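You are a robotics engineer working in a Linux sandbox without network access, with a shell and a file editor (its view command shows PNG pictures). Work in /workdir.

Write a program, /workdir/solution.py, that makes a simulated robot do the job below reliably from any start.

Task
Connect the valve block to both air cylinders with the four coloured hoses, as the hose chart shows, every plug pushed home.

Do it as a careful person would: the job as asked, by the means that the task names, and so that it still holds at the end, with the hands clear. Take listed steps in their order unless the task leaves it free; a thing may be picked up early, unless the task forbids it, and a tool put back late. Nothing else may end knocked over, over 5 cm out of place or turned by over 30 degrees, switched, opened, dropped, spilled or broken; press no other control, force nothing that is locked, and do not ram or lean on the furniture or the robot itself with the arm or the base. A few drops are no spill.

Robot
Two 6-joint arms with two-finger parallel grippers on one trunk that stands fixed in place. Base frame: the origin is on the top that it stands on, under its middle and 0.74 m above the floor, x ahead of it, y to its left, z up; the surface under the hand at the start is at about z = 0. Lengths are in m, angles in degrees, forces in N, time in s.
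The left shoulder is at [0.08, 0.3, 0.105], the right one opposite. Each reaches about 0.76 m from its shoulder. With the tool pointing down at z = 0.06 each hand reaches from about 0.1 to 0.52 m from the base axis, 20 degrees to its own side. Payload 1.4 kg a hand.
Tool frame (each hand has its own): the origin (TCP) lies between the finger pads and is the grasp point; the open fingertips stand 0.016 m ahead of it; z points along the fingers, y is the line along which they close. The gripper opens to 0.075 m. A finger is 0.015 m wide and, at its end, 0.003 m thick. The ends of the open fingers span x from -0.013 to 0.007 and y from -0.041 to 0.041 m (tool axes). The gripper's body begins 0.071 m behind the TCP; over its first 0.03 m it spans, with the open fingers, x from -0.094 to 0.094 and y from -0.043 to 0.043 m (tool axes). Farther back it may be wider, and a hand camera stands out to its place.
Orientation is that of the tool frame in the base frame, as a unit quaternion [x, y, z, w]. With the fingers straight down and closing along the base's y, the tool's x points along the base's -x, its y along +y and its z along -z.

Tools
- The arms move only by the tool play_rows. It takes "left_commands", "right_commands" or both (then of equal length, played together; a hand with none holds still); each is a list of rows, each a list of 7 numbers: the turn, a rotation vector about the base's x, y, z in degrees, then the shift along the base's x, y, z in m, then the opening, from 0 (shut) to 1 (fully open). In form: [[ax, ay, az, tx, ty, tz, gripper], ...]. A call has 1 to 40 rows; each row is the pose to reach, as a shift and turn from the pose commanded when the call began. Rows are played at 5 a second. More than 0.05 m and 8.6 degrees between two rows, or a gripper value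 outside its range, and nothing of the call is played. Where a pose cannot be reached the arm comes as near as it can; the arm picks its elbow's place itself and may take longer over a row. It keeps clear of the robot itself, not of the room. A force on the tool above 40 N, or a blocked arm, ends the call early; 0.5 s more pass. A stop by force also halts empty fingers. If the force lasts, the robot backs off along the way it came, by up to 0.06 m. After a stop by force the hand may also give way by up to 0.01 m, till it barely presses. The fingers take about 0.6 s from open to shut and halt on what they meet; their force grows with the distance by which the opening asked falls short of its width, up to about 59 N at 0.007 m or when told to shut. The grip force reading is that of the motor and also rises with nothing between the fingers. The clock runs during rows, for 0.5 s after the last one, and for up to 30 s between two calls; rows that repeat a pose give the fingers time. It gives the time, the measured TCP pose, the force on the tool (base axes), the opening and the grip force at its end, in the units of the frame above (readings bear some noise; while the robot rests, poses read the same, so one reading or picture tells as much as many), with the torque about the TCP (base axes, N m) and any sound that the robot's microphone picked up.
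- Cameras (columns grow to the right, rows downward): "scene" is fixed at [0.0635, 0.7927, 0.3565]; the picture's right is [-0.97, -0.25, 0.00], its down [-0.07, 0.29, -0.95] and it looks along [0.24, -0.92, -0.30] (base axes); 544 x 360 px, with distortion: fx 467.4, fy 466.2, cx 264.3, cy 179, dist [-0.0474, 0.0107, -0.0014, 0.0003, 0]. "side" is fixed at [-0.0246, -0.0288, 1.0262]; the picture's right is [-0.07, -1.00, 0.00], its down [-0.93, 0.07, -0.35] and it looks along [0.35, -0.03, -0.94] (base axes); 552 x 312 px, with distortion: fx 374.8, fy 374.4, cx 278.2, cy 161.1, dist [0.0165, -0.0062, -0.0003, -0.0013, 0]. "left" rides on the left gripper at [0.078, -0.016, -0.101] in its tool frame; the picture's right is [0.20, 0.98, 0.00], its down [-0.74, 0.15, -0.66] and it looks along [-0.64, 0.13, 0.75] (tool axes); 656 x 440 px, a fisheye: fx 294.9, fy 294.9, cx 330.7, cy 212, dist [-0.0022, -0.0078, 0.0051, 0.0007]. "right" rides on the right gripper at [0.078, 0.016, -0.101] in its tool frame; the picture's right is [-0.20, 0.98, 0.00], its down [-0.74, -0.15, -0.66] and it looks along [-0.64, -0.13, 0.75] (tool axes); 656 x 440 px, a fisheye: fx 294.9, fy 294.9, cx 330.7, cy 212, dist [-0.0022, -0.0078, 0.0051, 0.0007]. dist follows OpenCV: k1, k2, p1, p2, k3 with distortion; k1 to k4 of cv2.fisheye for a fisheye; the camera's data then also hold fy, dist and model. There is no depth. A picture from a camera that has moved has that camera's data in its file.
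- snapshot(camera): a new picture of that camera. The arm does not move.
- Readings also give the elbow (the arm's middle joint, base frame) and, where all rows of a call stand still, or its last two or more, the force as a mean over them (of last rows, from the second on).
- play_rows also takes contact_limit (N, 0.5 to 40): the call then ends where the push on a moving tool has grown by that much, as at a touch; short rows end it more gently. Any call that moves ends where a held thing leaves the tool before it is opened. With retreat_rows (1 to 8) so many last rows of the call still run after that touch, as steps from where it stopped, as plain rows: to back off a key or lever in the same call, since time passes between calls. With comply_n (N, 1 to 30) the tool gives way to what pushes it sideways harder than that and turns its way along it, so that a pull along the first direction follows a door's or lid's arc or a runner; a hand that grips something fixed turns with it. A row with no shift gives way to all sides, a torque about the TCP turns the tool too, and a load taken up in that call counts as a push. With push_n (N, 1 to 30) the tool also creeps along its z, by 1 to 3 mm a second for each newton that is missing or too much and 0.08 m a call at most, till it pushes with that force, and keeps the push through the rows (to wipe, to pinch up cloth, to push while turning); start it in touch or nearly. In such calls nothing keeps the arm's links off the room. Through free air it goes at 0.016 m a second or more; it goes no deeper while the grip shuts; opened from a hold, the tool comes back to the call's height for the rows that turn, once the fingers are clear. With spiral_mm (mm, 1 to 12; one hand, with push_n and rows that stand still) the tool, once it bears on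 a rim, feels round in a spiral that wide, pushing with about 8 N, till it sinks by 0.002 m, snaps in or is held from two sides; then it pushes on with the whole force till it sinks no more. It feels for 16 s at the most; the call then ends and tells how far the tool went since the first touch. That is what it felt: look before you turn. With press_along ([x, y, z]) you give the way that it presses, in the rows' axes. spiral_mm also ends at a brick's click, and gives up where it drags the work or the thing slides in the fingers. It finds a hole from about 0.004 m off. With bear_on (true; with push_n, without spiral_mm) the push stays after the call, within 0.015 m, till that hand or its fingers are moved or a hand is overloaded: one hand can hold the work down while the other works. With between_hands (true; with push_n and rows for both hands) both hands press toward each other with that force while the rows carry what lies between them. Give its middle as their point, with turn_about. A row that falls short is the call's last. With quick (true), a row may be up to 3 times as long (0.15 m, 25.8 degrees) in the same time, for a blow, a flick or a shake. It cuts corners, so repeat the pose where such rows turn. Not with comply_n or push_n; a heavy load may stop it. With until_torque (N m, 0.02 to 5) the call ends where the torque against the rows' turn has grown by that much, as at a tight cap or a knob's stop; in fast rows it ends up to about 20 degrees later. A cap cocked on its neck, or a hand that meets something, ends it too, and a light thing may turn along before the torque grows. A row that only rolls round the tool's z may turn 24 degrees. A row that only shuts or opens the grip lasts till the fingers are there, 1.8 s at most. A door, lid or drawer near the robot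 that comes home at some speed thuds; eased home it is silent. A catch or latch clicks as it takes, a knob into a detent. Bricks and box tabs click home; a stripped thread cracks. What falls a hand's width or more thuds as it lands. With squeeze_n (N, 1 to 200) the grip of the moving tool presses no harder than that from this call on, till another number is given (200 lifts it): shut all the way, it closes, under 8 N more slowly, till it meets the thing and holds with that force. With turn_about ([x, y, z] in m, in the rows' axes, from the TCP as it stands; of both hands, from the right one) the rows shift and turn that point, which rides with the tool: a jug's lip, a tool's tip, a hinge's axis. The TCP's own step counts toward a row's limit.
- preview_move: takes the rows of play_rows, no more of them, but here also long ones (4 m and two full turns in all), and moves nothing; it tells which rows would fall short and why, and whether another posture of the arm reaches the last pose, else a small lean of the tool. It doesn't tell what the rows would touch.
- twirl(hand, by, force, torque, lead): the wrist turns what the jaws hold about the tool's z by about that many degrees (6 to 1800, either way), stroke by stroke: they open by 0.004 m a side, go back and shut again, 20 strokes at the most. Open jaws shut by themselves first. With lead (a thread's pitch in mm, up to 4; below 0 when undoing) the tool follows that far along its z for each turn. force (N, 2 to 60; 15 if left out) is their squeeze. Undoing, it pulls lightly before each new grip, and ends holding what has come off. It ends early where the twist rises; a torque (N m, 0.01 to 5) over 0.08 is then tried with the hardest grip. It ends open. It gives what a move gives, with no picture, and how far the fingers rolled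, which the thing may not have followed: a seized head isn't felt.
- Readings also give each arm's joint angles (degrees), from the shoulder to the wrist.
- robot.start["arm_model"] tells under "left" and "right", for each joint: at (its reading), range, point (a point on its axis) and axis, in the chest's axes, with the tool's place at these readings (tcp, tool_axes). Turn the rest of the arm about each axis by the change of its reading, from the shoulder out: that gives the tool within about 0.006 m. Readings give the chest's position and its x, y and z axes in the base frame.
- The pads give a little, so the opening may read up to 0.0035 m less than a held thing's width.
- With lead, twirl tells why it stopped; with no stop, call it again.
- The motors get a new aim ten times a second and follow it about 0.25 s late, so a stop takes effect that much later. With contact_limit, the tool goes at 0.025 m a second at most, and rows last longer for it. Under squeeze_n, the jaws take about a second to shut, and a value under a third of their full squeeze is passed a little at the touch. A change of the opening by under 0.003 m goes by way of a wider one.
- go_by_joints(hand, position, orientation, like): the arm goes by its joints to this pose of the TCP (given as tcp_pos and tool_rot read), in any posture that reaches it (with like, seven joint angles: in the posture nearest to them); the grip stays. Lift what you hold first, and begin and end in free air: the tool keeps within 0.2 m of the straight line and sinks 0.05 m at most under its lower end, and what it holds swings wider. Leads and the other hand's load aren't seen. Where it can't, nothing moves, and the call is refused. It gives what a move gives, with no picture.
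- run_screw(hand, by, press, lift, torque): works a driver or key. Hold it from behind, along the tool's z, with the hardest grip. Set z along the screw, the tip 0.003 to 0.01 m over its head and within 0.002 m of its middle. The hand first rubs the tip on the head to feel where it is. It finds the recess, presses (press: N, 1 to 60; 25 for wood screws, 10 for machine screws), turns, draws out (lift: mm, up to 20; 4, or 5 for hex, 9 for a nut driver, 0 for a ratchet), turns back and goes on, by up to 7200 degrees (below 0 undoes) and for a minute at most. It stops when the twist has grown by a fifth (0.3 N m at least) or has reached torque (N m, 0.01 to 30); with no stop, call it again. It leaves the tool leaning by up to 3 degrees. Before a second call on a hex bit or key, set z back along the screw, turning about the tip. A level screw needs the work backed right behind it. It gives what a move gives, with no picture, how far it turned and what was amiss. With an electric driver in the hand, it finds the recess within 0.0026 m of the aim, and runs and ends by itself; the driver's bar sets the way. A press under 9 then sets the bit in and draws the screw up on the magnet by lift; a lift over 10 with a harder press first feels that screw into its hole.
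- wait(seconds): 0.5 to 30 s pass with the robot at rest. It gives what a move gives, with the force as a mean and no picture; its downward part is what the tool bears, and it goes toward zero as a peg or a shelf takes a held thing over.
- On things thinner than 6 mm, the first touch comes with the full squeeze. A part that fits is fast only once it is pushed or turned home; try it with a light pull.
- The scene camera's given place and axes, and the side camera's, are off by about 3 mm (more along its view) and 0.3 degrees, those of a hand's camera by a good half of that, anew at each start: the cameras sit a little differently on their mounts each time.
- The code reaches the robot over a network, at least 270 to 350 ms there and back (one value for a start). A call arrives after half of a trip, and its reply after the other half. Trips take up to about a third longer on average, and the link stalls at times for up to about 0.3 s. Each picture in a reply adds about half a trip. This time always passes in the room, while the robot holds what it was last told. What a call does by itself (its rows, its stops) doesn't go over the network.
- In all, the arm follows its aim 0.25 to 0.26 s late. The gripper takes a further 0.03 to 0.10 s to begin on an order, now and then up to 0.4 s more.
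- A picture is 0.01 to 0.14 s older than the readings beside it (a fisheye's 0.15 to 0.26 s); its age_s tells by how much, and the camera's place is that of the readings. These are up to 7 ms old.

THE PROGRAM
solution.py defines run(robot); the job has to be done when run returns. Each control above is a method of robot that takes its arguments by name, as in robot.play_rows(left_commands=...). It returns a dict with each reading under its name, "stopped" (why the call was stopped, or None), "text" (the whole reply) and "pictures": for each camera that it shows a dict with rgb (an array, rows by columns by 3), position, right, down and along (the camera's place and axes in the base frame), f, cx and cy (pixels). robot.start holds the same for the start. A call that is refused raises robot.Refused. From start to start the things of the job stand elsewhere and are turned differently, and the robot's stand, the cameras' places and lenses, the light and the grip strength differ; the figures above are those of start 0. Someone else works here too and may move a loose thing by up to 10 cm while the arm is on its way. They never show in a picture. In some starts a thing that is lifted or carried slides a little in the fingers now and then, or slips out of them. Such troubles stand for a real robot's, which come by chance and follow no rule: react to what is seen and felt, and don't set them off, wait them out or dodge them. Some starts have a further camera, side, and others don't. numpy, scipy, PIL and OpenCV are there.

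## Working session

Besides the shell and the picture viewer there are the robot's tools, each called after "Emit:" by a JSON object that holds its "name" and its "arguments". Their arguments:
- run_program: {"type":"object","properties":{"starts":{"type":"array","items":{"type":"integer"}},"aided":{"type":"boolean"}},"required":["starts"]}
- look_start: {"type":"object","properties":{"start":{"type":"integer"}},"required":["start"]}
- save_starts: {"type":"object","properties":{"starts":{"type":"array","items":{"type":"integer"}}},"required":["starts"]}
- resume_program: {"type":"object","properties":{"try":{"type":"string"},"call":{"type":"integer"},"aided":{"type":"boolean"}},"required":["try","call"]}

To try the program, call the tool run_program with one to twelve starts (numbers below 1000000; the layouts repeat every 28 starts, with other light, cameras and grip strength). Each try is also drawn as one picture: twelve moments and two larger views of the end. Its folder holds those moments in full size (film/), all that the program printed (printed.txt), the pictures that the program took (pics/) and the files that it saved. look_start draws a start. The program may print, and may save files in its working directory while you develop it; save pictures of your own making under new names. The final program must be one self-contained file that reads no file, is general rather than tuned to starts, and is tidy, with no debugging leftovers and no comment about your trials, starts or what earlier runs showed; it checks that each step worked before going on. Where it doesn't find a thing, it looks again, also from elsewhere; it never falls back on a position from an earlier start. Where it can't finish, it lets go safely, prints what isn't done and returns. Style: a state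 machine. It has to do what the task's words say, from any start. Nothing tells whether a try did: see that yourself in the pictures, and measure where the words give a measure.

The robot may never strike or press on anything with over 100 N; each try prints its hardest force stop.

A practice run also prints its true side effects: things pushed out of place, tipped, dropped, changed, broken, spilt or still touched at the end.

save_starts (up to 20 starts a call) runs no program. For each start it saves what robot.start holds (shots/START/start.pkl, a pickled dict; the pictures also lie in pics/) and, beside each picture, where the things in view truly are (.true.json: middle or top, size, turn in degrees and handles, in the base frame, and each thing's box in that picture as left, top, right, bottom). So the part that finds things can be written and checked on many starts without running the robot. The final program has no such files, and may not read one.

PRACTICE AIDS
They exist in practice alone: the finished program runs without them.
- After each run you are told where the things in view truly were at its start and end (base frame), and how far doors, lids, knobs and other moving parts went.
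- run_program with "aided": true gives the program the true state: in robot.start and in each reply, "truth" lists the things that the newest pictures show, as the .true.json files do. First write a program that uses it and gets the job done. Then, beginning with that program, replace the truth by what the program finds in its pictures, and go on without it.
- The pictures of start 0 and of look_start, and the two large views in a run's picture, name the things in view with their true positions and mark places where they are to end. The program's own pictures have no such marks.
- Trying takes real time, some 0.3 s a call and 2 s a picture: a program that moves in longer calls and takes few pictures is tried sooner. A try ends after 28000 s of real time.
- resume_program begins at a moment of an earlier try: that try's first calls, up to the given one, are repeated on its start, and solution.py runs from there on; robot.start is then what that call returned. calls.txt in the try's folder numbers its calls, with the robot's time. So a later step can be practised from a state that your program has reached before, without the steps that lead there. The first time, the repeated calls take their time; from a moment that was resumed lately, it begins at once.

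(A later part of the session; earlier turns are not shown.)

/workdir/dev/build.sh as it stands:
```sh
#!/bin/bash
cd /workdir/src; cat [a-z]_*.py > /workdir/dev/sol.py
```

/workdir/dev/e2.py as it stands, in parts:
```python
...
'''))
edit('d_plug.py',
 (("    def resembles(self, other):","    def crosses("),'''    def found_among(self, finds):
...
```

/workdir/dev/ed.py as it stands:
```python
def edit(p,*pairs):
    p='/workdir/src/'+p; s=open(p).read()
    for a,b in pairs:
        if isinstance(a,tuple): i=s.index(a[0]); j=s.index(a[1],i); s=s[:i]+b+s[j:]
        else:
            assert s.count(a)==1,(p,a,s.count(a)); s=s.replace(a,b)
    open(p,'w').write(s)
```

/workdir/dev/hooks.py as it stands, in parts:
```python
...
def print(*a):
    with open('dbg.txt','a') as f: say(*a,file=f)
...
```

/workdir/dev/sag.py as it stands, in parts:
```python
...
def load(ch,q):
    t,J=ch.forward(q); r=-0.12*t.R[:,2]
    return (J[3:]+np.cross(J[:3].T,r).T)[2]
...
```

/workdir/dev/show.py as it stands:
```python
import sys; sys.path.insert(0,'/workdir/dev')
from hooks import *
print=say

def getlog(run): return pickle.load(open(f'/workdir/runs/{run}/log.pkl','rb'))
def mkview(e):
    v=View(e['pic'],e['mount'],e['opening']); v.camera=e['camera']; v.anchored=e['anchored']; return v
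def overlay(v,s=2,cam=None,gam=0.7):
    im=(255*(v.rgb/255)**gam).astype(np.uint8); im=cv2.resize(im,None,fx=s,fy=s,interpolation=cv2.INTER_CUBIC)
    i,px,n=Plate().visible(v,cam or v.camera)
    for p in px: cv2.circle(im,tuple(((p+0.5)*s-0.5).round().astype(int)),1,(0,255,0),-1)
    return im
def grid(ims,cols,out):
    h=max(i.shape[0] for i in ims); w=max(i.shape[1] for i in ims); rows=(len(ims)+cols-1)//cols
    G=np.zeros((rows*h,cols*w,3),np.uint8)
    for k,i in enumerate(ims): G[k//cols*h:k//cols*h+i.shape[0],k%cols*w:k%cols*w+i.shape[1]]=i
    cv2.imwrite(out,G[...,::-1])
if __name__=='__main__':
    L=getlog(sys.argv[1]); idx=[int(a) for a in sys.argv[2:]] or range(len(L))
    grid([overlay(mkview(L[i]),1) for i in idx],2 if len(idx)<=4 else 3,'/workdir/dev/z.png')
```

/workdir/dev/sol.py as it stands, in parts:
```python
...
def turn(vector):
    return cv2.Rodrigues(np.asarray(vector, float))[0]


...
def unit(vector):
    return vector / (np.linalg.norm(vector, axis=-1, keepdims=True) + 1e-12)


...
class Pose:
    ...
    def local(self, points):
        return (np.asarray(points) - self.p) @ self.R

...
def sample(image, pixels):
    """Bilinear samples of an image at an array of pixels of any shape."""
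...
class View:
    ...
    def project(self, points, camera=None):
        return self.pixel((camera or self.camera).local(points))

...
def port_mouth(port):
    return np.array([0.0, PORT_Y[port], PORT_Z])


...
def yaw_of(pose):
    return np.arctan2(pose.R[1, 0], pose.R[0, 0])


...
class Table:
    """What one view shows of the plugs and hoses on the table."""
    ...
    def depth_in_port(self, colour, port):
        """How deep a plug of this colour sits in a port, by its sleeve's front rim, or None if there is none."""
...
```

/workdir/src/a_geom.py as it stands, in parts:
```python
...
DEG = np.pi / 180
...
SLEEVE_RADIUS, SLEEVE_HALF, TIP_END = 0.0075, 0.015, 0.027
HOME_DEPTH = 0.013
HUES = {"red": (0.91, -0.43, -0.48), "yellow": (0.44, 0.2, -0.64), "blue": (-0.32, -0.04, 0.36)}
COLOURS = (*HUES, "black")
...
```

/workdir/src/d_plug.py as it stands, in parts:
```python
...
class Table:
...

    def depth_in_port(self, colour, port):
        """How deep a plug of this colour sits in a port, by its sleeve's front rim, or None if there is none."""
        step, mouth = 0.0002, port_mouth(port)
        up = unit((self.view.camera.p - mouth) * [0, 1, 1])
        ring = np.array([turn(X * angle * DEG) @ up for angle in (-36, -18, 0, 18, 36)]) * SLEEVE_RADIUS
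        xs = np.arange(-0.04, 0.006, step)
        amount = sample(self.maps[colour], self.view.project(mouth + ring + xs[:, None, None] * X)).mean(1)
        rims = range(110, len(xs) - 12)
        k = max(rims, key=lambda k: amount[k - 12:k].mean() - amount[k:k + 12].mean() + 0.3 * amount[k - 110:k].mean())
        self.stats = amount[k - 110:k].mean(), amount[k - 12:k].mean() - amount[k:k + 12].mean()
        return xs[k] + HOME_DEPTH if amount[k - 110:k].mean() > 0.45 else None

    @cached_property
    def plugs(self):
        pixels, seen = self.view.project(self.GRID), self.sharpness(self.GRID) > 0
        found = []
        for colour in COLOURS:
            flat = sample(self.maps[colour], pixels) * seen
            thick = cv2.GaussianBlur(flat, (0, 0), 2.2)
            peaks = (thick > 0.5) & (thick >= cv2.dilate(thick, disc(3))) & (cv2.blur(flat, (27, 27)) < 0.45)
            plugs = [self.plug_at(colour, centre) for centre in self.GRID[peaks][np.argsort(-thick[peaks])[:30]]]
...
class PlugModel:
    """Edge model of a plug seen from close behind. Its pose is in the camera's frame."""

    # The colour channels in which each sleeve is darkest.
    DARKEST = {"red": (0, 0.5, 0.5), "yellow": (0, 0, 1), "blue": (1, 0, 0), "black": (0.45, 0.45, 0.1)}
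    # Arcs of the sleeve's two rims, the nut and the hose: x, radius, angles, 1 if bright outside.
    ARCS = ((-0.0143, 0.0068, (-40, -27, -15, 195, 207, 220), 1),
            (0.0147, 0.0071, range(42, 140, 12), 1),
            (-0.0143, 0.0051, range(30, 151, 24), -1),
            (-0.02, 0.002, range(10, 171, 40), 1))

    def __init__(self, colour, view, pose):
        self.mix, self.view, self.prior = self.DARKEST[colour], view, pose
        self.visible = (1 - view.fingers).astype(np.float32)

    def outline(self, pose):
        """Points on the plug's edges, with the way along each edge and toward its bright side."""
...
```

View /workdir/runs/037_start16/film.png

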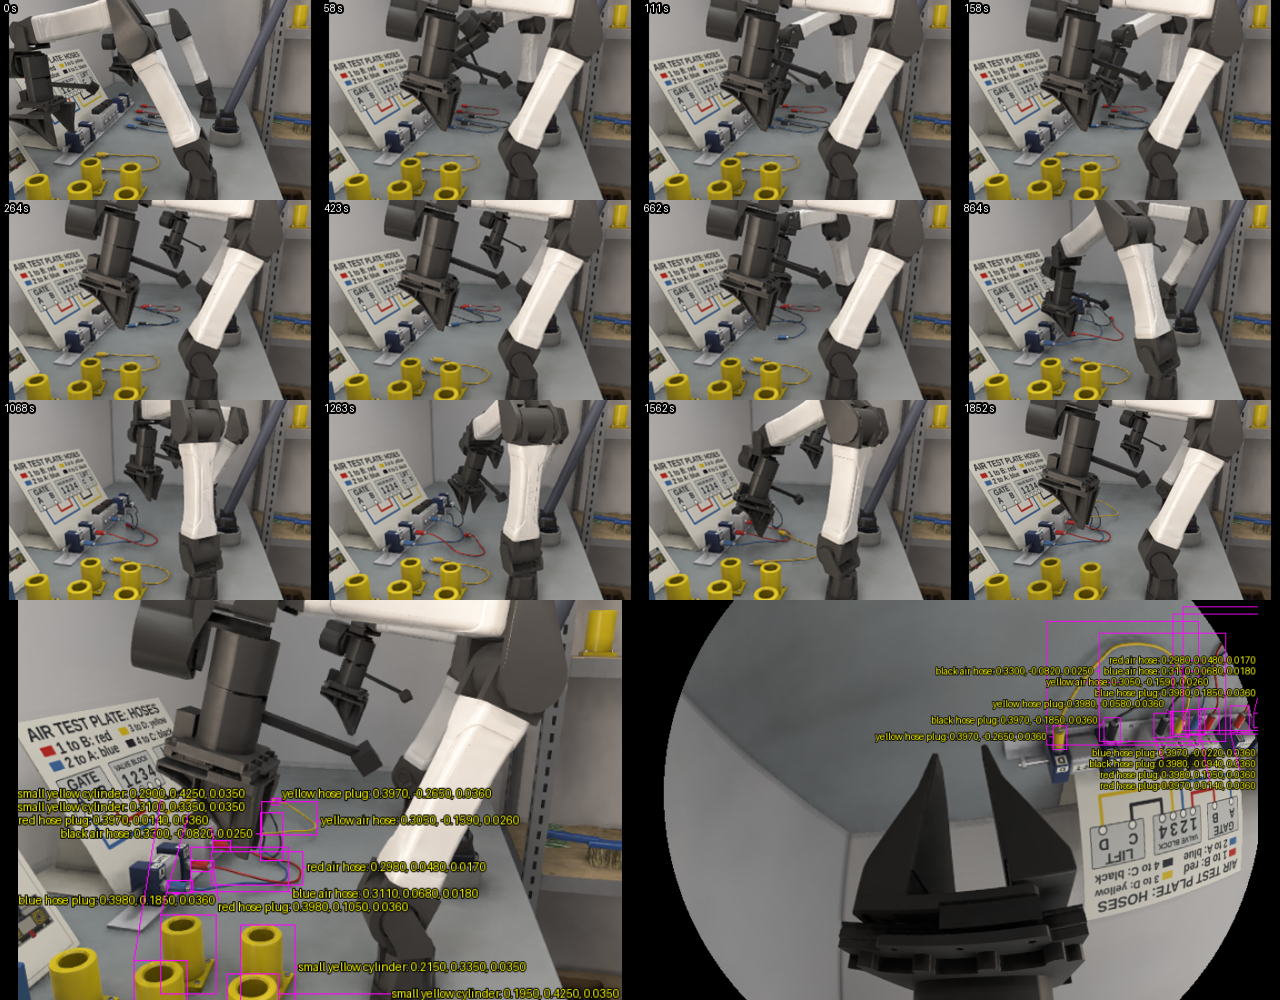

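```bash
cd /workdir/dev; tail -32 ../runs/037_start25/dbg.txt | cut -c1-220; echo; grep -n "port\|push\|pull\|rock\|^DO" ../runs/037_start1/dbg.txt | cut -c1-150 | sed -n 8,60p; cat v.py; cat data.py
```

```text
  LOOK 146 r 173 0.84 [0.2 0.8 0.4] [-1.8  0.5  1.1]
   tip [3.0, -1.5, 0.6]
  LOOK 147 r 170 0.83 [0.3 0.8 0.4] [-1.9  0.4  1. ]
   tip [3.0, -1.1, 0.4]
  LOOK 148 r 169 0.83 [0.3 0.8 0.5] [-1.9  0.4  1.1]
   tip [3.0, -0.6, -0.1]
  LOOK 149 r 172 0.84 [0.3 0.6 0.5] [-2.2  0.2  0.7]
   tip [3.0, -0.4, 0.9]
  LOOK 150 r 175 0.85 [0.2 0.7 0.4] [-1.9  0.2  0.7]
   tip [11.3, -0.9, -2.2]
   push 14 18.5mm False
   push 18 20.9mm False
   ## 531 1273.4 stopped in row 4 (right hand): the arm was blocked (hand on something outside); the commanded pose is now the measured one ['stopped in row 4 (right hand): the arm was blocked (hand on something outside)
   slipped 13.6mm
  EXC push_home Lost
  RESYNC True [-0.1 -0.3  0.3 -1.5  1.9 -0. ]
    look 151 r 197 0.84 [-0.  0.  0.] [-0.2 -0.4  0.5]
   port 4 0.87 13.6mm
    look 152 r 199 0.85 [-0.1 -0.  -0.2] [ 0.2 -0.3  0. ]
   port 3 0.98 13.2mm
    look 153 r 219 0.9 [-0.   0.   0.1] [-0.4  0.1  0.2]
   port 2 0.98 13.4mm
    look 154 r 229 0.92 [-0.   0.1 -0. ] [-0.3  0.1  0.1]
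   port 1 0.98 13.4mm
    look 155 l 121 0.67 [-0.1 -0.1 -0. ] [ 0.3 -0.2 -0.1]
   port B 0.98 13.2mm
    look 156 l 103 0.72 [ 0.  -0.   0.1] [ 0.3 -0.  -0.3]
   port A 0.98 13.0mm
    look 157 r 124 0.69 [ 0.1 -0.2 -0. ] [ 0.4 -0.3  0.4]
   port C 1.01 13.0mm
    look 158 r 106 0.74 [ 0.  -0.1 -0. ] [ 0.3  0.2 -0.2]
   port D 0.98 13.4mm

73:   port 2 0.98 13.2mm
75:DO left blu(-108,189,46|0.85) 22/6/0 -> A call 134 look 38 t 335 cpu 2.4
91:   push 14 17.6mm True
92:   pull 10.9mm
94:   port A 0.97 13.6mm
96:DO right bla(-83,-14,2|0.90) 22/6/0 -> C call 164 look 46 t 397 cpu 1.7
112:   push 14 17.8mm True
113:   pull 9.4mm
115:   port C 1.05 13.4mm
119:DO right red(-154,-154,20|0.96) 22/6/0 -> ([-120.0, -180.0], 0) call 198 look 56 t 475 cpu 1.2
130:DO right bla(-157,98,57|0.83) 22/6/0 -> 4 call 218 look 62 t 519 cpu 0.3
148:   push 14 19.3mm True
149:   pull 10.8mm
151:   port 4 1.02 13.4mm
153:DO right red(-122,-179,-3|0.97) 22/6/0 -> ([-140.0, 50.0], 0) call 253 look 71 t 588 cpu 2.5
164:DO left red(-154,-166,-50|1.00) 22/6/0 -> ([-140.0, 0.0], 0) call 275 look 77 t 643 cpu 1.5
175:DO left red(-140,51,1|0.89) 22/6/0 -> B call 298 look 83 t 703 cpu 2.4
191:   push 14 18.4mm True
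192:   pull 10.6mm
194:   port B 0.97 13.4mm
198:DO left red(-131,0,-48|0.87) 22/6/0 -> 1 call 330 look 93 t 773 cpu 0.3
214:   push 14 19.1mm True
215:   pull 11.0mm
217:   port 1 0.97 13.4mm
219:DO left yel*(-172,172,-6|0.99) 10/42/0 -> ([-130.0, -60.0], 0) call 360 look 101 t 833 cpu 2.4
230:DO right yel(-176,153,54|1.00) 22/6/0 -> 3 call 382 look 107 t 888 cpu 1.5
248:   push 14 20.8mm True
249:   pull 12.2mm
251:   port 3 0.98 13.8mm
255:DO right yel(-143,-92,-49|0.99) 22/6/0 -> D call 422 look 118 t 980 cpu 0.4
271:   push 14 17.3mm True
272:   pull 10.0mm
274:   port D 0.98 13.8mm
276:   port C 1.04 13.4mm
278:   port 4 0.98 13.2mm
280:   port 3 0.98 13.6mm
282:   port 2 0.98 13.8mm
284:   port 1 0.98 13.4mm
286:   port B 0.97 13.4mm
288:   port A 0.97 13.6mm
# python3 v.py run:idx,idx ...  -> z.png (upright, cropped)
from data import *
ims=[]
for a in sys.argv[1:]:
    run,idx=a.split(':'); L=getlog(run)
    for k in map(int,idx.split(',')):
        e=L[k]; im=np.ascontiguousarray((255*(e['pic']['rgb'][:330,40:-40][::-1,::-1]/255)**0.8).astype(np.uint8))
        cv2.putText(im,'%s L%d %s c%d'%(run[4:],k%len(L),e['tag'],e['call']),(100,16),0,0.5,(0,200,0),2); ims.append(im)
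grid(ims,2 if len(ims)<5 else 3,'z.png')
from show import *
import glob
RUNS=sorted([g.split('/')[-1] for g in glob.glob('/workdir/runs/01[567]_start*')],key=lambda r:int(r.split('start')[1]))
def start_of(run):
    return pickle.load(open('/workdir/shots/%d/start.pkl'%(int(run.split('start')[1])%28),'rb'))
```

```bash
cd /workdir/dev; python3 - <<'EOF'
import pickle, numpy as np
from sol import *
for run in ('037_start25','037_start1'):
    L=pickle.load(open(f'/workdir/runs/{run}/log.pkl','rb'))
    last=None
    for i,e in enumerate(L):
        t=[x for x in e['truth'] if x['name']=='black hose plug' and abs(x['centre'][1]+0.044)<0.01 and x['centre'][0]>0.37]
        if t and (last is None or t[0]['centre']!=last):
            last=t[0]['centre']; print(run,i,e['tag'],e['call'],t[0]['centre'],t[0].get('yaw'),t[0].get('tilt'))
EOF
```

```text
037_start25 144 align 509 [0.371, -0.045, 0.038] -90.0 89
037_start25 145 enter 513 [0.384, -0.045, 0.039] -90.0 90
037_start25 147 enter 519 [0.384, -0.044, 0.039] -90.0 90
037_start25 148 enter 522 [0.384, -0.044, 0.038] -90.0 90
037_start25 149 enter 525 [0.384, -0.044, 0.039] -89.0 89
037_start25 150 enter 528 [0.392, -0.044, 0.036] -90.0 90
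037_start25 151 check_port 535 [0.395, -0.044, 0.036] -90.0 89
037_start1 67 align 236 [0.371, -0.044, 0.037] -90.0 90
037_start1 68 enter 243 [0.384, -0.043, 0.039] -90.0 90
037_start1 69 enter 246 [0.392, -0.044, 0.036] -90.0 91
037_start1 70 check_port 253 [0.396, -0.044, 0.036] -90.0 90
```

```bash
cd /workdir/dev; cat > pz.py <<'EOF'
# python3 pz.py run:idx:port ... -> zoomed port crops, with the face/rim marks
from data import *
ims=[]
for a in sys.argv[1:]:
    run,k,port=a.split(':'); e=getlog(run)[int(k)]; v=mkview(e); m=port_mouth(port)
    xs,ys=np.meshgrid(np.arange(0.015,-0.05,-0.0001),np.arange(0.02,-0.02,-0.0001),indexing='ij')
    up=unit((v.camera.p-m)*[0,1,1]); side=np.cross(up,X)
    P=m+xs[...,None]*X+ys[...,None]*side+up*0.0075
    im=sample(np.float32(e['pic']['rgb']),v.project(P)); im=np.ascontiguousarray((255*(im/255)**0.6).astype(np.uint8))
    for x in (0.0,-0.003): r=int((0.015-x)/0.0001); im[r,:60]=(0,255,0)
    T=Table(v,e['plugged']); col=e['plugged'][port]; d=T.depth_in_port(col,port)
    t=[x['centre'] for x in e['truth'] if x['name']==col+' hose plug']
    t=min(t,key=lambda c:np.linalg.norm(e['plate'].local(np.array(c))-m))
    cv2.putText(im,'%s L%s %s %.1f'%(run[4:],k,port,(d or 0)*1e3),(5,16),0,0.5,(0,200,0),2); cv2.putText(im,str(t),(5,36),0,0.5,(0,200,0),2); ims.append(im)
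grid(ims,min(4,len(ims)),'z.png')
EOF
python3 pz.py 037_start25:151:4 037_start25:157:C 037_start1:70:4 037_start1:55:C
```

```text
(no output)
```

View /workdir/dev/z.png

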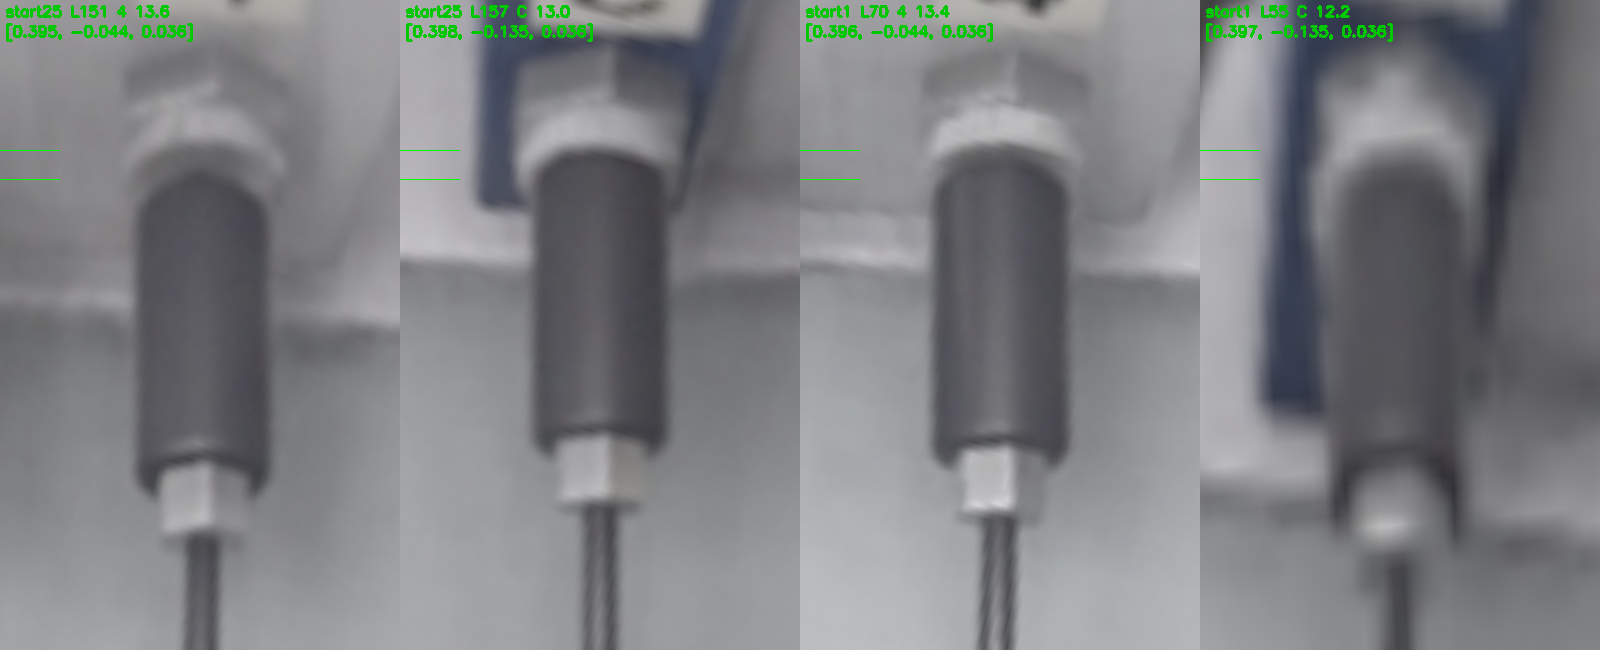

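```bash
cd /workdir/dev; cat show.py | head -40; ls ../runs | sed 's/_.*//' | sort | uniq -c | tr '\n' ' '; ls ../runs/*/log.pkl | wc -l; du -sh ../runs; df -h /workdir | tail -1; cat dp.py | head -40
```

```text
import sys; sys.path.insert(0,'/workdir/dev')
from hooks import *
print=say

def getlog(run): return pickle.load(open(f'/workdir/runs/{run}/log.pkl','rb'))
def mkview(e):
    v=View(e['pic'],e['mount'],e['opening']); v.camera=e['camera']; v.anchored=e['anchored']; return v
def overlay(v,s=2,cam=None,gam=0.7):
    im=(255*(v.rgb/255)**gam).astype(np.uint8); im=cv2.resize(im,None,fx=s,fy=s,interpolation=cv2.INTER_CUBIC)
    i,px,n=Plate().visible(v,cam or v.camera)
    for p in px: cv2.circle(im,tuple(((p+0.5)*s-0.5).round().astype(int)),1,(0,255,0),-1)
    return im
def grid(ims,cols,out):
    h=max(i.shape[0] for i in ims); w=max(i.shape[1] for i in ims); rows=(len(ims)+cols-1)//cols
    G=np.zeros((rows*h,cols*w,3),np.uint8)
    for k,i in enumerate(ims): G[k//cols*h:k//cols*h+i.shape[0],k%cols*w:k%cols*w+i.shape[1]]=i
    cv2.imwrite(out,G[...,::-1])
if __name__=='__main__':
    L=getlog(sys.argv[1]); idx=[int(a) for a in sys.argv[2:]] or range(len(L))
    grid([overlay(mkview(L[i]),1) for i in idx],2 if len(idx)<=4 else 3,'/workdir/dev/z.png')
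      1 003       1 004      12 005       1 006       1 007       1 008       1 009       1 010       1 011       1 012       1 013       1 014      12 015       8 016       8 017       3 018       4 019       1 020       1 021       2 022       1 023       1 024       6 025       8 026       8 027      10 028       2 029       2 030       3 031      12 032       4 033      12 034      12 035       8 037 131
15G	../runs
/dev/vda        252G   18G   64G  22% /
from data import *
import glob,os
from multiprocessing import Pool
COL={p:c for c,ps in {'red':'1B','blue':'2A','yellow':'3D','black':'4C'}.items() for p in ps}
def one(run):
    L=getlog(run); out=[]
    for k,e in enumerate(L):
        if e['tag']!='check_port' or not e['anchored']: continue
        v=mkview(e); t=Table(v,e['plugged']); P=e['plate']
        for port in e['plugged']:
            m=port_mouth(port); eye=v.camera.p-m
            if np.linalg.norm(eye)>0.3 or not v.is_free(v.project(m+np.array([[0.005,0,0.0075],[-0.025,0,0.0075]]))).all(): continue
            tr=[t_ for t_ in e['truth'] if t_['name']==COL[port]+' hose plug' and np.linalg.norm(P.local(np.array(t_['centre']))-m+X*0.014)<0.012]
            if not tr: continue
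            d=t.depth_in_port(COL[port],port)
            out.append((run,k,port,eye,d,tr[0]['centre'],abs(yaw_of(P))>0.3))
    return out
if __name__=='__main__':
    runs=[os.path.basename(d) for p in('027','028','032','033') for d in sorted(glob.glob('/workdir/runs/%s_*'%p))]
    with Pool(2) as p: R=sum(p.map(one,runs),[])
    pickle.dump(R,open('dp.pkl','wb')); say(len(R))
```

```bash
cd /workdir/dev; cat > dp3.py <<'EOF'
from data import *
import glob,os
from multiprocessing import Pool
COL={p:c for c,ps in {'red':'1B','blue':'2A','yellow':'3D','black':'4C'}.items() for p in ps}
XS=np.arange(-0.048,0.008,0.0002)
def one(run):
    try: L=getlog(run)
    except Exception as e: return []
    out=[]
    for k,e in enumerate(L):
        if e['tag']!='check_port' or not e['anchored'] or not e.get('truth'): continue
        v=mkview(e); t=Table(v,e['plugged']); P=e['plate']
        port=min(PORT_Y,key=lambda p:abs(PORT_Y[p]-e['tool'].p[1]))
        if e['colour']!=COL[port]:
            port=min((p for p in PORT_Y if COL[p]==e['colour']),key=lambda p:abs(PORT_Y[p]-e['tool'].p[1]))
        m=port_mouth(port); eye=v.camera.p-m
        tr=[t_ for t_ in e['truth'] if t_['name']==COL[port]+' hose plug' and np.linalg.norm(P.local(np.array(t_['centre']))-m+X*0.014)<0.012]
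        up=unit(eye*[0,1,1])
        def prof(r,angles):
            ring=np.array([turn(X*a*DEG)@up for a in angles])*r
            return sample(t.maps[COL[port]],v.project(m+ring+XS[:,None,None]*X)).mean(1)
        out.append(dict(run=run,k=k,port=port,eye=eye,d=t.depth_in_port(COL[port],port),truth=tr[0]['centre'] if tr else None,turned=abs(yaw_of(P))>0.3,front=prof(0.0075,(-36,-18,0,18,36)),rear=prof(0.0051,(-20,0,20))))
    return out
if __name__=='__main__':
    runs=[os.path.basename(d) for p in('027','028','032','033','034','037') for d in sorted(glob.glob('/workdir/runs/%s_*'%p))]
    with Pool(2) as p: R=sum(p.map(one,runs),[])
    pickle.dump(R,open('dp3.pkl','wb')); say(len(R))
EOF
time python3 dp3.py; python3 -c "import matplotlib; print(matplotlib.__version__)"
```

```text
883
real	1m21.884s
user	2m25.495s
sys	0m6.069s
Traceback (most recent call last):
  File "<string>", line 1, in <module>
    import matplotlib; print(matplotlib.__version__)
    ^^^^^^^^^^^^^^^^^
ModuleNotFoundError: No module named 'matplotlib'
```

```bash
cd /workdir/dev; cat > dp4.py <<'EOF'
import pickle,numpy as np
from collections import defaultdict
R=pickle.load(open('dp3.pkl','rb')); XS=np.arange(-0.048,0.008,0.0002)
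COL={p:c for c,ps in {'red':'1B','blue':'2A','yellow':'3D','black':'4C'}.items() for p in ps}
def step(a,n=10):
    c=np.r_[0,np.cumsum(a)]; k=np.arange(n,len(a)-n)
    out=np.zeros(len(a)); out[k]=((c[k+n]-c[k])-(c[k]-c[k-n]))/n; return out
def est(r):
    f,b=r['front'],r['rear']
    if r['d'] is None: return None
    k=np.argmin(abs(XS-(r['d']-0.013)))
    # rear: rise from the nut to the sleeve
    s=step(b); win=(XS>XS[k]-0.035)&(XS<XS[k]-0.027); kr=np.flatnonzero(win)[np.argmax(s[win])]
    # front threshold
    lev=np.median(f[k-60:k-20]); j=k-25
    while j<len(f)-1 and f[j]>0.75*lev: j+=1
    return r['d']*1e3,(XS[kr]+0.043)*1e3,(XS[j]+0.013)*1e3,s[kr]
T=defaultdict(list)
for r in R:
    e=est(r)
    if e is None or r['truth'] is None or r['turned']: continue
    x=round(r['truth'][0]*1000); x=x-50 if x>430 else x
    T[COL[r['port']],x].append(e+(r['run'],r['k'],r['port']))
for key in sorted(T):
    a=np.array([t[:4] for t in T[key]]); print(key,len(a),*['%.1f..%.1f..%.1f..%.1f..%.1f |'%tuple(np.percentile(a[:,i],[0,5,50,95,100])) for i in range(4)])
for key in sorted(T):
    if key[1]<397:
        for t in T[key]: print(key,np.round(t[:4],1),t[4:])
EOF
python3 dp4.py
```

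```text
('black', 395) 1 11.0..11.0..11.0..11.0..11.0 | 12.4..12.4..12.4..12.4..12.4 | 11.0..11.0..11.0..11.0..11.0 | 0.8..0.8..0.8..0.8..0.8 |
('black', 396) 3 11.2..11.3..12.0..12.2..12.2 | 13.0..13.0..13.4..13.6..13.6 | 11.0..11.1..11.6..12.0..12.0 | 0.8..0.8..0.8..0.9..0.9 |
('black', 397) 3 13.2..13.2..13.2..13.4..13.4 | 14.2..14.2..14.4..14.6..14.6 | 12.6..12.6..12.6..13.1..13.2 | 0.7..0.7..0.9..0.9..0.9 |
('black', 398) 77 12.8..13.2..13.4..13.6..13.6 | 14.6..14.8..15.2..15.4..15.6 | 12.6..12.8..13.2..13.4..13.4 | 0.6..0.7..0.8..0.9..1.0 |
('blue', 397) 2 13.4..13.4..13.4..13.4..13.4 | 14.4..14.4..14.5..14.6..14.6 | 12.6..12.6..12.6..12.6..12.6 | 0.4..0.4..0.4..0.5..0.5 |
('blue', 398) 56 12.8..13.1..13.4..13.6..13.8 | 11.8..12.1..14.9..15.6..15.8 | 12.2..12.6..13.0..13.2..13.4 | 0.2..0.3..0.5..0.8..0.8 |
('red', 387) 1 1.6..1.6..1.6..1.6..1.6 | 4.0..4.0..4.0..4.0..4.0 | 1.2..1.2..1.2..1.2..1.2 | 0.6..0.6..0.6..0.6..0.6 |
('red', 392) 1 7.8..7.8..7.8..7.8..7.8 | 5.6..5.6..5.6..5.6..5.6 | 7.2..7.2..7.2..7.2..7.2 | 0.3..0.3..0.3..0.3..0.3 |
('red', 395) 2 9.8..9.8..10.2..10.6..10.6 | 12.6..12.6..12.6..12.6..12.6 | 9.0..9.1..9.6..10.1..10.2 | 0.4..0.4..0.5..0.6..0.6 |
('red', 397) 14 12.4..12.4..13.0..13.2..13.2 | 13.8..13.9..14.8..15.3..15.6 | 11.8..11.8..12.4..12.7..12.8 | 0.3..0.3..0.4..0.6..0.7 |
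('red', 398) 50 12.8..13.0..13.4..13.6..13.6 | 10.8..11.1..15.4..15.9..16.2 | 12.0..12.4..12.8..13.2..13.2 | 0.3..0.3..0.4..0.7..0.7 |
('yellow', 396) 1 12.4..12.4..12.4..12.4..12.4 | 13.6..13.6..13.6..13.6..13.6 | 11.2..11.2..11.2..11.2..11.2 | 0.7..0.7..0.7..0.7..0.7 |
('yellow', 397) 6 13.2..13.2..13.4..13.4..13.4 | 10.6..11.5..14.7..14.9..15.0 | 12.4..12.4..12.4..12.7..12.8 | 0.4..0.4..0.6..0.7..0.7 |
('yellow', 398) 62 13.2..13.4..13.6..13.8..14.0 | 12.4..14.8..15.2..15.6..15.8 | 12.4..12.6..13.0..13.2..13.4 | 0.4..0.4..0.6..0.7..0.7 |
('black', 395) [11.  12.4 11.   0.8] ('032_start134', 41, '4')
('black', 396) [11.2 13.  11.   0.8] ('028_start73', 65, '4')
('black', 396) [12.  13.4 11.6  0.8] ('032_start120', 29, '4')
('black', 396) [12.2 13.6 12.   0.9] ('034_start173', 13, '4')
('red', 387) [1.6 4.  1.2 0.6] ('028_start68', 80, '1')
('red', 392) [7.8 5.6 7.2 0.3] ('028_start79', 96, '1')
('red', 395) [10.6 12.6 10.2  0.6] ('028_start61', 90, 'B')
('red', 395) [ 9.8 12.6  9.   0.4] ('028_start70', 120, '1')
('yellow', 396) [12.4 13.6 11.2  0.7] ('032_start130', 106, '3')
```

```bash
cd /workdir/dev; python3 - <<'EOF'
import pickle,numpy as np
from collections import Counter
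R=pickle.load(open('dp3.pkl','rb'))
print(Counter((r['run'][:3],r['truth'] is None,r['d'] is None,r['turned']) for r in R))
print([ (r['k'],r['port'],r['d'],r['truth']) for r in R if r['run']=='037_start25'])
from data import *
L=getlog('037_start25'); e=L[151]; print(e['plate'].p,[ (t['name'],t['centre']) for t in e['truth'] if 'black' in t['name']], e['plate'].local(np.array([0.395,-0.044,0.036]))-port_mouth('4'))
EOF
```

```text
Counter({('032', True, False, np.False_): 108, ('028', True, False, np.False_): 84, ('028', False, False, np.False_): 72, ('034', True, False, np.False_): 72, ('037', True, False, np.False_): 69, ('034', False, False, np.True_): 68, ('032', False, False, np.False_): 64, ('034', False, False, np.False_): 62, ('027', True, False, np.False_): 59, ('027', False, False, np.False_): 32, ('027', False, False, np.True_): 31, ('037', False, False, np.True_): 30, ('033', False, False, np.False_): 27, ('037', False, False, np.False_): 22, ('032', False, False, np.True_): 18, ('033', True, False, np.False_): 18, ('033', False, False, np.True_): 17, ('034', True, True, np.True_): 10, ('034', True, True, np.False_): 7, ('027', True, False, np.True_): 4, ('032', True, True, np.False_): 4, ('034', True, False, np.True_): 2, ('037', True, True, np.True_): 2, ('033', True, False, np.True_): 1})
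[(30, 'A', np.float64(0.012999999999999757), None), (52, '2', np.float64(0.013199999999999755), None), (67, 'B', np.float64(0.013199999999999755), None), (78, '1', np.float64(0.013199999999999755), None), (93, '3', np.float64(0.012999999999999757), None), (109, 'D', np.float64(0.013399999999999754), None), (136, 'C', np.float64(0.013199999999999755), None), (151, '4', np.float64(0.013599999999999753), None), (152, '3', np.float64(0.013199999999999755), None), (153, '2', np.float64(0.013399999999999754), None), (154, '1', np.float64(0.013399999999999754), None), (155, 'B', np.float64(0.013199999999999755), None), (156, 'A', np.float64(0.012999999999999757), None), (157, 'C', np.float64(0.012999999999999757), None), (158, 'D', np.float64(0.013399999999999754), None)]
[ 0.39599716  0.01122213 -0.00087713] [('black air hose', [0.294, -0.086, 0.019]), ('black hose plug', [0.395, -0.044, 0.036]), ('black hose plug', [0.398, -0.135, 0.036])] [-0.000713   -0.00122653  0.00087713]
```

```bash
cd /workdir/dev; sed -i "s/-m+X\*0.014)<0.012\]/-m+X*0.014)<0.035 and abs(t_['centre'][2]-0.036)<0.003]/" dp3.py; python3 dp3.py; python3 dp4.py
```

```text
883
('black', 395) 2 11.0..11.1..12.3..13.5..13.6 | 12.4..12.4..12.4..12.4..12.4 | 10.8..10.8..10.9..11.0..11.0 | 0.7..0.7..0.8..0.8..0.8 |
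('black', 396) 6 11.2..11.4..12.3..13.3..13.4 | 13.0..13.1..13.5..14.0..14.0 | 11.0..11.1..11.9..12.9..13.0 | 0.8..0.8..0.8..0.9..0.9 |
('black', 397) 8 13.2..13.2..13.4..13.4..13.4 | 14.2..14.2..14.5..14.7..14.8 | 12.6..12.6..13.0..13.2..13.2 | 0.7..0.7..0.8..0.9..0.9 |
('black', 398) 164 12.8..13.0..13.4..13.6..13.8 | 14.4..14.8..15.2..15.4..15.6 | 12.4..12.8..13.2..13.4..13.8 | 0.5..0.7..0.8..0.9..1.0 |
('blue', 397) 8 12.4..12.6..13.3..13.4..13.4 | 11.0..11.3..14.5..14.8..14.8 | 11.8..12.0..12.6..12.8..12.8 | 0.3..0.3..0.4..0.5..0.6 |
('blue', 398) 171 12.8..13.0..13.4..13.8..13.8 | 10.8..12.2..15.0..15.6..16.0 | 12.2..12.6..12.8..13.2..13.4 | 0.2..0.3..0.5..0.7..0.8 |
('red', 387) 1 1.6..1.6..1.6..1.6..1.6 | 4.0..4.0..4.0..4.0..4.0 | 1.2..1.2..1.2..1.2..1.2 | 0.6..0.6..0.6..0.6..0.6 |
('red', 392) 1 7.8..7.8..7.8..7.8..7.8 | 5.6..5.6..5.6..5.6..5.6 | 7.2..7.2..7.2..7.2..7.2 | 0.3..0.3..0.3..0.3..0.3 |
('red', 395) 4 9.8..9.9..10.4..11.1..11.2 | 11.6..11.7..12.6..12.9..13.0 | 9.0..9.1..9.9..10.5..10.6 | 0.3..0.3..0.5..0.6..0.6 |
('red', 396) 2 11.6..11.6..12.0..12.4..12.4 | 13.6..13.6..13.9..14.2..14.2 | 11.2..11.2..11.5..11.8..11.8 | 0.3..0.3..0.4..0.5..0.5 |
('red', 397) 22 12.4..12.4..13.0..13.2..13.4 | 11.4..13.8..14.8..15.4..15.6 | 11.8..11.8..12.4..12.8..12.8 | 0.3..0.3..0.4..0.7..0.7 |
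('red', 398) 145 12.6..13.0..13.4..13.6..13.6 | 10.4..11.6..15.4..15.8..16.2 | 11.8..12.4..12.8..13.2..13.4 | 0.2..0.3..0.4..0.7..0.7 |
('yellow', 393) 1 8.8..8.8..8.8..8.8..8.8 | 8.0..8.0..8.0..8.0..8.0 | 8.0..8.0..8.0..8.0..8.0 | 0.5..0.5..0.5..0.5..0.5 |
('yellow', 395) 2 11.4..11.4..11.5..11.6..11.6 | 12.6..12.6..12.8..13.0..13.0 | 10.8..10.8..10.9..11.0..11.0 | 0.5..0.5..0.6..0.7..0.7 |
('yellow', 396) 1 12.4..12.4..12.4..12.4..12.4 | 13.6..13.6..13.6..13.6..13.6 | 11.2..11.2..11.2..11.2..11.2 | 0.7..0.7..0.7..0.7..0.7 |
('yellow', 397) 15 13.0..13.1..13.4..13.6..13.6 | 10.6..13.1..14.8..15.1..15.2 | 12.0..12.1..12.6..13.0..13.0 | 0.4..0.4..0.5..0.7..0.7 |
('yellow', 398) 136 13.2..13.4..13.6..13.8..14.0 | 12.2..14.5..15.4..15.6..15.8 | 12.4..12.6..13.0..13.2..13.4 | 0.3..0.4..0.6..0.7..0.7 |
('black', 395) [11.  12.4 11.   0.8] ('032_start134', 41, '4')
('black', 395) [13.6 12.4 10.8  0.7] ('037_start25', 151, '4')
('black', 396) [11.2 13.  11.   0.8] ('028_start73', 65, '4')
('black', 396) [12.  13.4 11.6  0.8] ('032_start120', 29, '4')
('black', 396) [12.2 13.6 12.   0.9] ('034_start173', 13, '4')
('black', 396) [12.4 13.4 11.8  0.9] ('034_start182', 23, '4')
('black', 396) [13.4 14.  13.   0.8] ('037_start1', 70, '4')
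('black', 396) [13.2 14.  12.6  0.8] ('037_start1', 127, '4')
('red', 387) [1.6 4.  1.2 0.6] ('028_start68', 80, '1')
('red', 392) [7.8 5.6 7.2 0.3] ('028_start79', 96, '1')
('red', 395) [10.6 12.6 10.2  0.6] ('028_start61', 90, 'B')
('red', 395) [ 9.8 12.6  9.   0.4] ('028_start70', 120, '1')
('red', 395) [11.2 13.  10.6  0.6] ('034_start189', 81, '1')
('red', 395) [10.2 11.6  9.6  0.3] ('037_start21', 48, '1')
('red', 396) [11.6 13.6 11.2  0.5] ('028_start58', 72, 'B')
('red', 396) [12.4 14.2 11.8  0.3] ('032_start123', 94, 'B')
('yellow', 393) [8.8 8.  8.  0.5] ('034_start182', 81, 'D')
('yellow', 395) [11.4 12.6 10.8  0.7] ('032_start123', 129, '3')
('yellow', 395) [11.6 13.  11.   0.5] ('034_start182', 84, 'D')
('yellow', 396) [12.4 13.6 11.2  0.7] ('032_start130', 106, '3')
```

```bash
cd /workdir/dev; cat > dp5.py <<'EOF'
import pickle,numpy as np,sys
from collections import defaultdict
R=pickle.load(open('dp3.pkl','rb')); XS=np.arange(-0.048,0.008,0.0002)
COL={p:c for c,ps in {'red':'1B','blue':'2A','yellow':'3D','black':'4C'}.items() for p in ps}
def est(r,n,w,L):
    f,b=r['front'],r['rear']
    ks=range(L+n,len(XS)-n)
    k=max(ks,key=lambda k:f[k-n:k].mean()-f[k:k+n].mean()+w*(b[k-L:k-L+n].mean()-b[k-L-n:k-L].mean())+0.3*f[k-110:k].mean())
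    return (XS[k]+0.013)*1e3
for n,w,L in ((12,0,141),(12,1,141),(8,1,141),(8,1.5,141),(6,1.5,141)):
    T=defaultdict(list)
    for r in R:
        if r['d'] is None or r['truth'] is None or r['turned']: continue
        x=round(r['truth'][0]*1000); x=x-50 if x>430 else x
        T[COL[r['port']],x].append(est(r,n,w,L))
    print(n,w,L)
    for c in ('black','blue','red','yellow'):
        print('  ',c,*['%d: %s'%(k[1],'/'.join('%.1f'%v for v in (np.percentile(T[k],[0,5,50,100]) if len(T[k])>6 else sorted(T[k])))) for k in sorted(T) if k[0]==c],sep='  ')
EOF
python3 dp5.py
```

```text
12 0 141
    black  395: 11.0/13.6  396: 11.2/12.0/12.2/12.4/13.2/13.4  397: 13.2/13.2/13.4/13.4  398: 12.8/13.0/13.4/13.8
    blue  397: 12.4/12.6/13.3/13.4  398: 12.8/13.0/13.4/13.8
    red  387: 1.6  392: 7.8  395: 9.8/10.2/10.6/11.2  396: 11.6/12.4  397: 12.4/12.4/13.0/13.4  398: 12.6/13.0/13.4/13.6
    yellow  393: 8.8  395: 11.4/11.6  396: 12.4  397: 13.0/13.1/13.4/13.6  398: 13.2/13.4/13.6/14.0
12 1 141
    black  395: 10.6/10.8  396: 11.0/11.6/11.6/12.0/12.4/12.4  397: 12.4/12.5/12.9/13.2  398: 12.6/13.0/13.4/13.8
    blue  397: 12.4/12.6/13.0/13.4  398: 12.4/12.8/13.4/14.0
    red  387: 1.8  392: 7.6  395: 10.0/10.4/10.8/11.2  396: 11.8/12.4  397: 12.2/12.2/13.0/14.2  398: 12.8/13.2/13.4/14.0
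    yellow  393: 8.4  395: 11.0/11.4  396: 12.0  397: 12.6/12.7/13.2/13.6  398: 13.0/13.2/13.6/14.0
8 1 141
    black  395: 10.8/10.8  396: 11.2/11.6/11.6/12.0/12.4/12.4  397: 12.6/12.6/12.8/13.2  398: 12.6/13.2/13.4/13.8
    blue  397: 12.6/12.7/13.0/13.4  398: 12.0/12.8/13.4/14.0
    red  387: 1.8  392: 7.6  395: 10.2/10.6/10.8/11.2  396: 11.8/12.6  397: 12.2/12.2/13.0/14.4  398: 13.0/13.2/13.6/14.0
    yellow  393: 8.8  395: 11.2/11.4  396: 12.0  397: 12.8/12.9/13.2/13.6  398: 13.0/13.4/13.6/14.0
8 1.5 141
    black  395: 10.8/10.8  396: 11.2/11.6/11.6/12.0/12.4/12.4  397: 12.6/12.6/12.7/13.2  398: 12.6/13.2/13.4/13.8
    blue  397: 12.6/12.7/12.9/13.4  398: 11.8/12.4/13.4/14.2
    red  387: 2.0  392: 7.6  395: 10.2/10.6/10.8/11.2  396: 11.8/12.6  397: 9.4/12.2/13.0/13.8  398: 13.0/13.2/13.6/14.0
    yellow  393: 8.6  395: 11.0/11.4  396: 12.0  397: 12.8/12.9/13.2/13.6  398: 13.0/13.2/13.6/14.0
6 1.5 141
    black  395: 10.8/10.8  396: 11.2/11.6/11.8/12.0/12.4/12.4  397: 12.6/12.6/12.9/13.2  398: 12.6/13.2/13.4/13.8
    blue  397: 12.6/12.7/13.0/13.4  398: 11.6/12.0/13.4/14.2
    red  387: 2.0  392: 7.6  395: 10.2/10.6/10.8/11.2  396: 11.8/12.6  397: 9.2/12.2/13.1/13.8  398: 13.0/13.4/13.6/14.2
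    yellow  393: 8.8  395: 11.0/11.6  396: 12.0  397: 12.8/12.9/13.2/13.6  398: 13.0/13.3/13.6/14.0
```

```bash
cd /workdir/dev; cat > e3.py <<'EOF'
from ed import edit
edit('d_plug.py',(("    def depth_in_port(","    @cached_property"),'''    def depth_in_port(self, colour, port):
        """How deep a plug of this colour sits in a port, by both ends of its sleeve, or None if there is none."""
        mouth, xs = port_mouth(port), np.arange(-0.04, 0.006, 0.0002)
        up = unit((self.view.camera.p - mouth) * [0, 1, 1])

        def profile(radius, arc, back):
            ring = np.array([turn(X * angle * DEG) @ up for angle in np.linspace(-arc, arc, 5)]) * radius
            return sample(self.maps[colour], self.view.project(mouth + ring + (xs[:, None, None] - back) * X)).mean(1)

        amount = profile(SLEEVE_RADIUS, 36, 0.0)
        ends = amount - profile(NUT_RADIUS, 20, NUT_BEHIND)
        k = max(range(110, len(xs) - 12),
                key=lambda k: ends[k - 12:k].mean() - ends[k:k + 12].mean() + 0.3 * amount[k - 110:k].mean())
        self.stats = amount[k - 110:k].mean(), amount[k - 12:k].mean() - amount[k:k + 12].mean()
        return xs[k] + HOME_DEPTH if amount[k - 110:k].mean() > 0.45 else None

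'''),("(-0.0143, 0.0051, range","(-0.0143, NUT_RADIUS, range"))
edit('a_geom.py',("HOME_DEPTH = 0.013\n","NUT_RADIUS, NUT_BEHIND = 0.0051, 0.0282\nHOME_DEPTH = 0.013\n"))
EOF
python3 e3.py; bash build.sh; python3 dp3.py; python3 dp4.py | cut -c1-60 | head -18; python3 - <<'EOF'
import pickle
R=pickle.load(open('/workdir/dev/dp3.pkl','rb'))
print([(r['run'],r['k'],r['port'],r['truth']) for r in R if r['d'] is None])
print([(r['run'],r['k'],r['port'],round(r['d']*1e3,1)) for r in R if r['d'] is not None and r['truth'] is None])
EOF
cat top.py | head -30; python3 v.py 037_start16:4,5,11,17,35,43,52,66,85
```

```text
883
('black', 395) 2 10.6..10.6..10.7..10.8..10.8 | 12.4..12.4..
('black', 396) 6 11.0..11.1..11.8..12.4..12.4 | 13.0..13.1..
('black', 397) 8 12.6..12.6..12.9..13.1..13.2 | 14.2..14.2..
('black', 398) 164 12.6..13.0..13.4..13.6..13.8 | 14.4..14.8
('blue', 397) 8 12.4..12.6..13.0..13.3..13.4 | 11.0..11.3..1
('blue', 398) 171 12.2..12.8..13.4..13.6..14.0 | 10.8..12.2.
('red', 387) 1 2.0..2.0..2.0..2.0..2.0 | 4.0..4.0..4.0..4.0.
('red', 392) 1 7.6..7.6..7.6..7.6..7.6 | 5.6..5.6..5.6..5.6.
('red', 395) 4 10.0..10.1..10.5..11.1..11.2 | 11.6..11.7..12
('red', 396) 2 11.8..11.8..12.2..12.6..12.6 | 13.6..13.6..13
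('red', 397) 22 12.2..12.4..13.0..13.6..14.2 | 11.4..13.8..1
('red', 398) 145 12.6..13.0..13.4..13.8..14.0 | 10.4..11.6..
('yellow', 393) 1 8.6..8.6..8.6..8.6..8.6 | 8.0..8.0..8.0..8
('yellow', 395) 2 11.0..11.0..11.2..11.4..11.4 | 12.6..12.6.
('yellow', 396) 1 12.0..12.0..12.0..12.0..12.0 | 13.6..13.6.
('yellow', 397) 15 12.4..12.7..13.0..13.5..13.6 | 10.6..13.1
('yellow', 398) 136 13.0..13.2..13.6..13.8..14.0 | 12.2..14.
('black', 395) [10.8 12.4 11.   0.8] ('032_start134', 41, '4
[('032_start137', 76, '4', None), ('032_start137', 77, '4', None), ('032_start137', 78, '4', None), ('032_start137', 79, '4', None), ('034_start168', 67, '1', None), ('034_start173', 90, 'B', None), ('034_start173', 91, 'B', None), ('034_start173', 92, 'B', None), ('034_start173', 93, '1', None), ('034_start173', 94, '1', None), ('034_start178', 62, '2', None), ('034_start178', 90, '1', None), ('034_start178', 170, '3', None), ('034_start178', 171, '3', None), ('034_start178', 172, '3', None), ('034_start178', 189, '3', None), ('034_start178', 190, '3', None), ('034_start178', 191, '3', None), ('034_start182', 107, '1', None), ('034_start206', 76, '1', None), ('034_start206', 79, '1', None), ('037_start2026', 113, '1', None), ('037_start4', 13, '2', None)]
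[('034_start178', 131, '3', np.float64(-5.0)), ('034_start178', 186, '3', np.float64(-2.4))]
# top-down mosaics of the survey views of each layout
from data import *
S=pickle.load(open('set.pkl','rb'))
def mosaic(L,step=0.0012):
    G=np.stack(np.meshgrid(np.arange(0.05,-0.37,-step),np.arange(0.36,-0.36,-step),0.003,indexing='ij'),-1)[:,:,0].astype(np.float32)
    im=np.zeros(G.shape,np.float32); best=np.zeros(G.shape[:2],np.float32)
    for e in L:
        v=mkview(e); px=v.project(G); d=np.linalg.norm(v.camera.p-G,axis=-1); s=(sample(v.free,px)>0.5)*np.maximum(0.7-d,0)
        c=sample(v.rgb,px); c=c/np.median(c[s>0.3],0)*150 if (s>0.3).sum()>100 else c
        m=s>best; im[m]=c[m]; best[m]=s[m]
    return np.ascontiguousarray(np.clip(im,0,255).astype(np.uint8))
if __name__=='__main__':
    ims=[]
    for k in map(int,sys.argv[1:]):
        L=[e for e in S if int(e['run'].split('start')[1])%28==k and e['tag'] in('survey','find')]
        im=mosaic(L) if L else np.zeros((350,600,3),np.uint8); cv2.putText(im,str(k),(5,30),0,1,(0,255,0),2); ims.append(im)
    grid(ims,3,'z.png')
```

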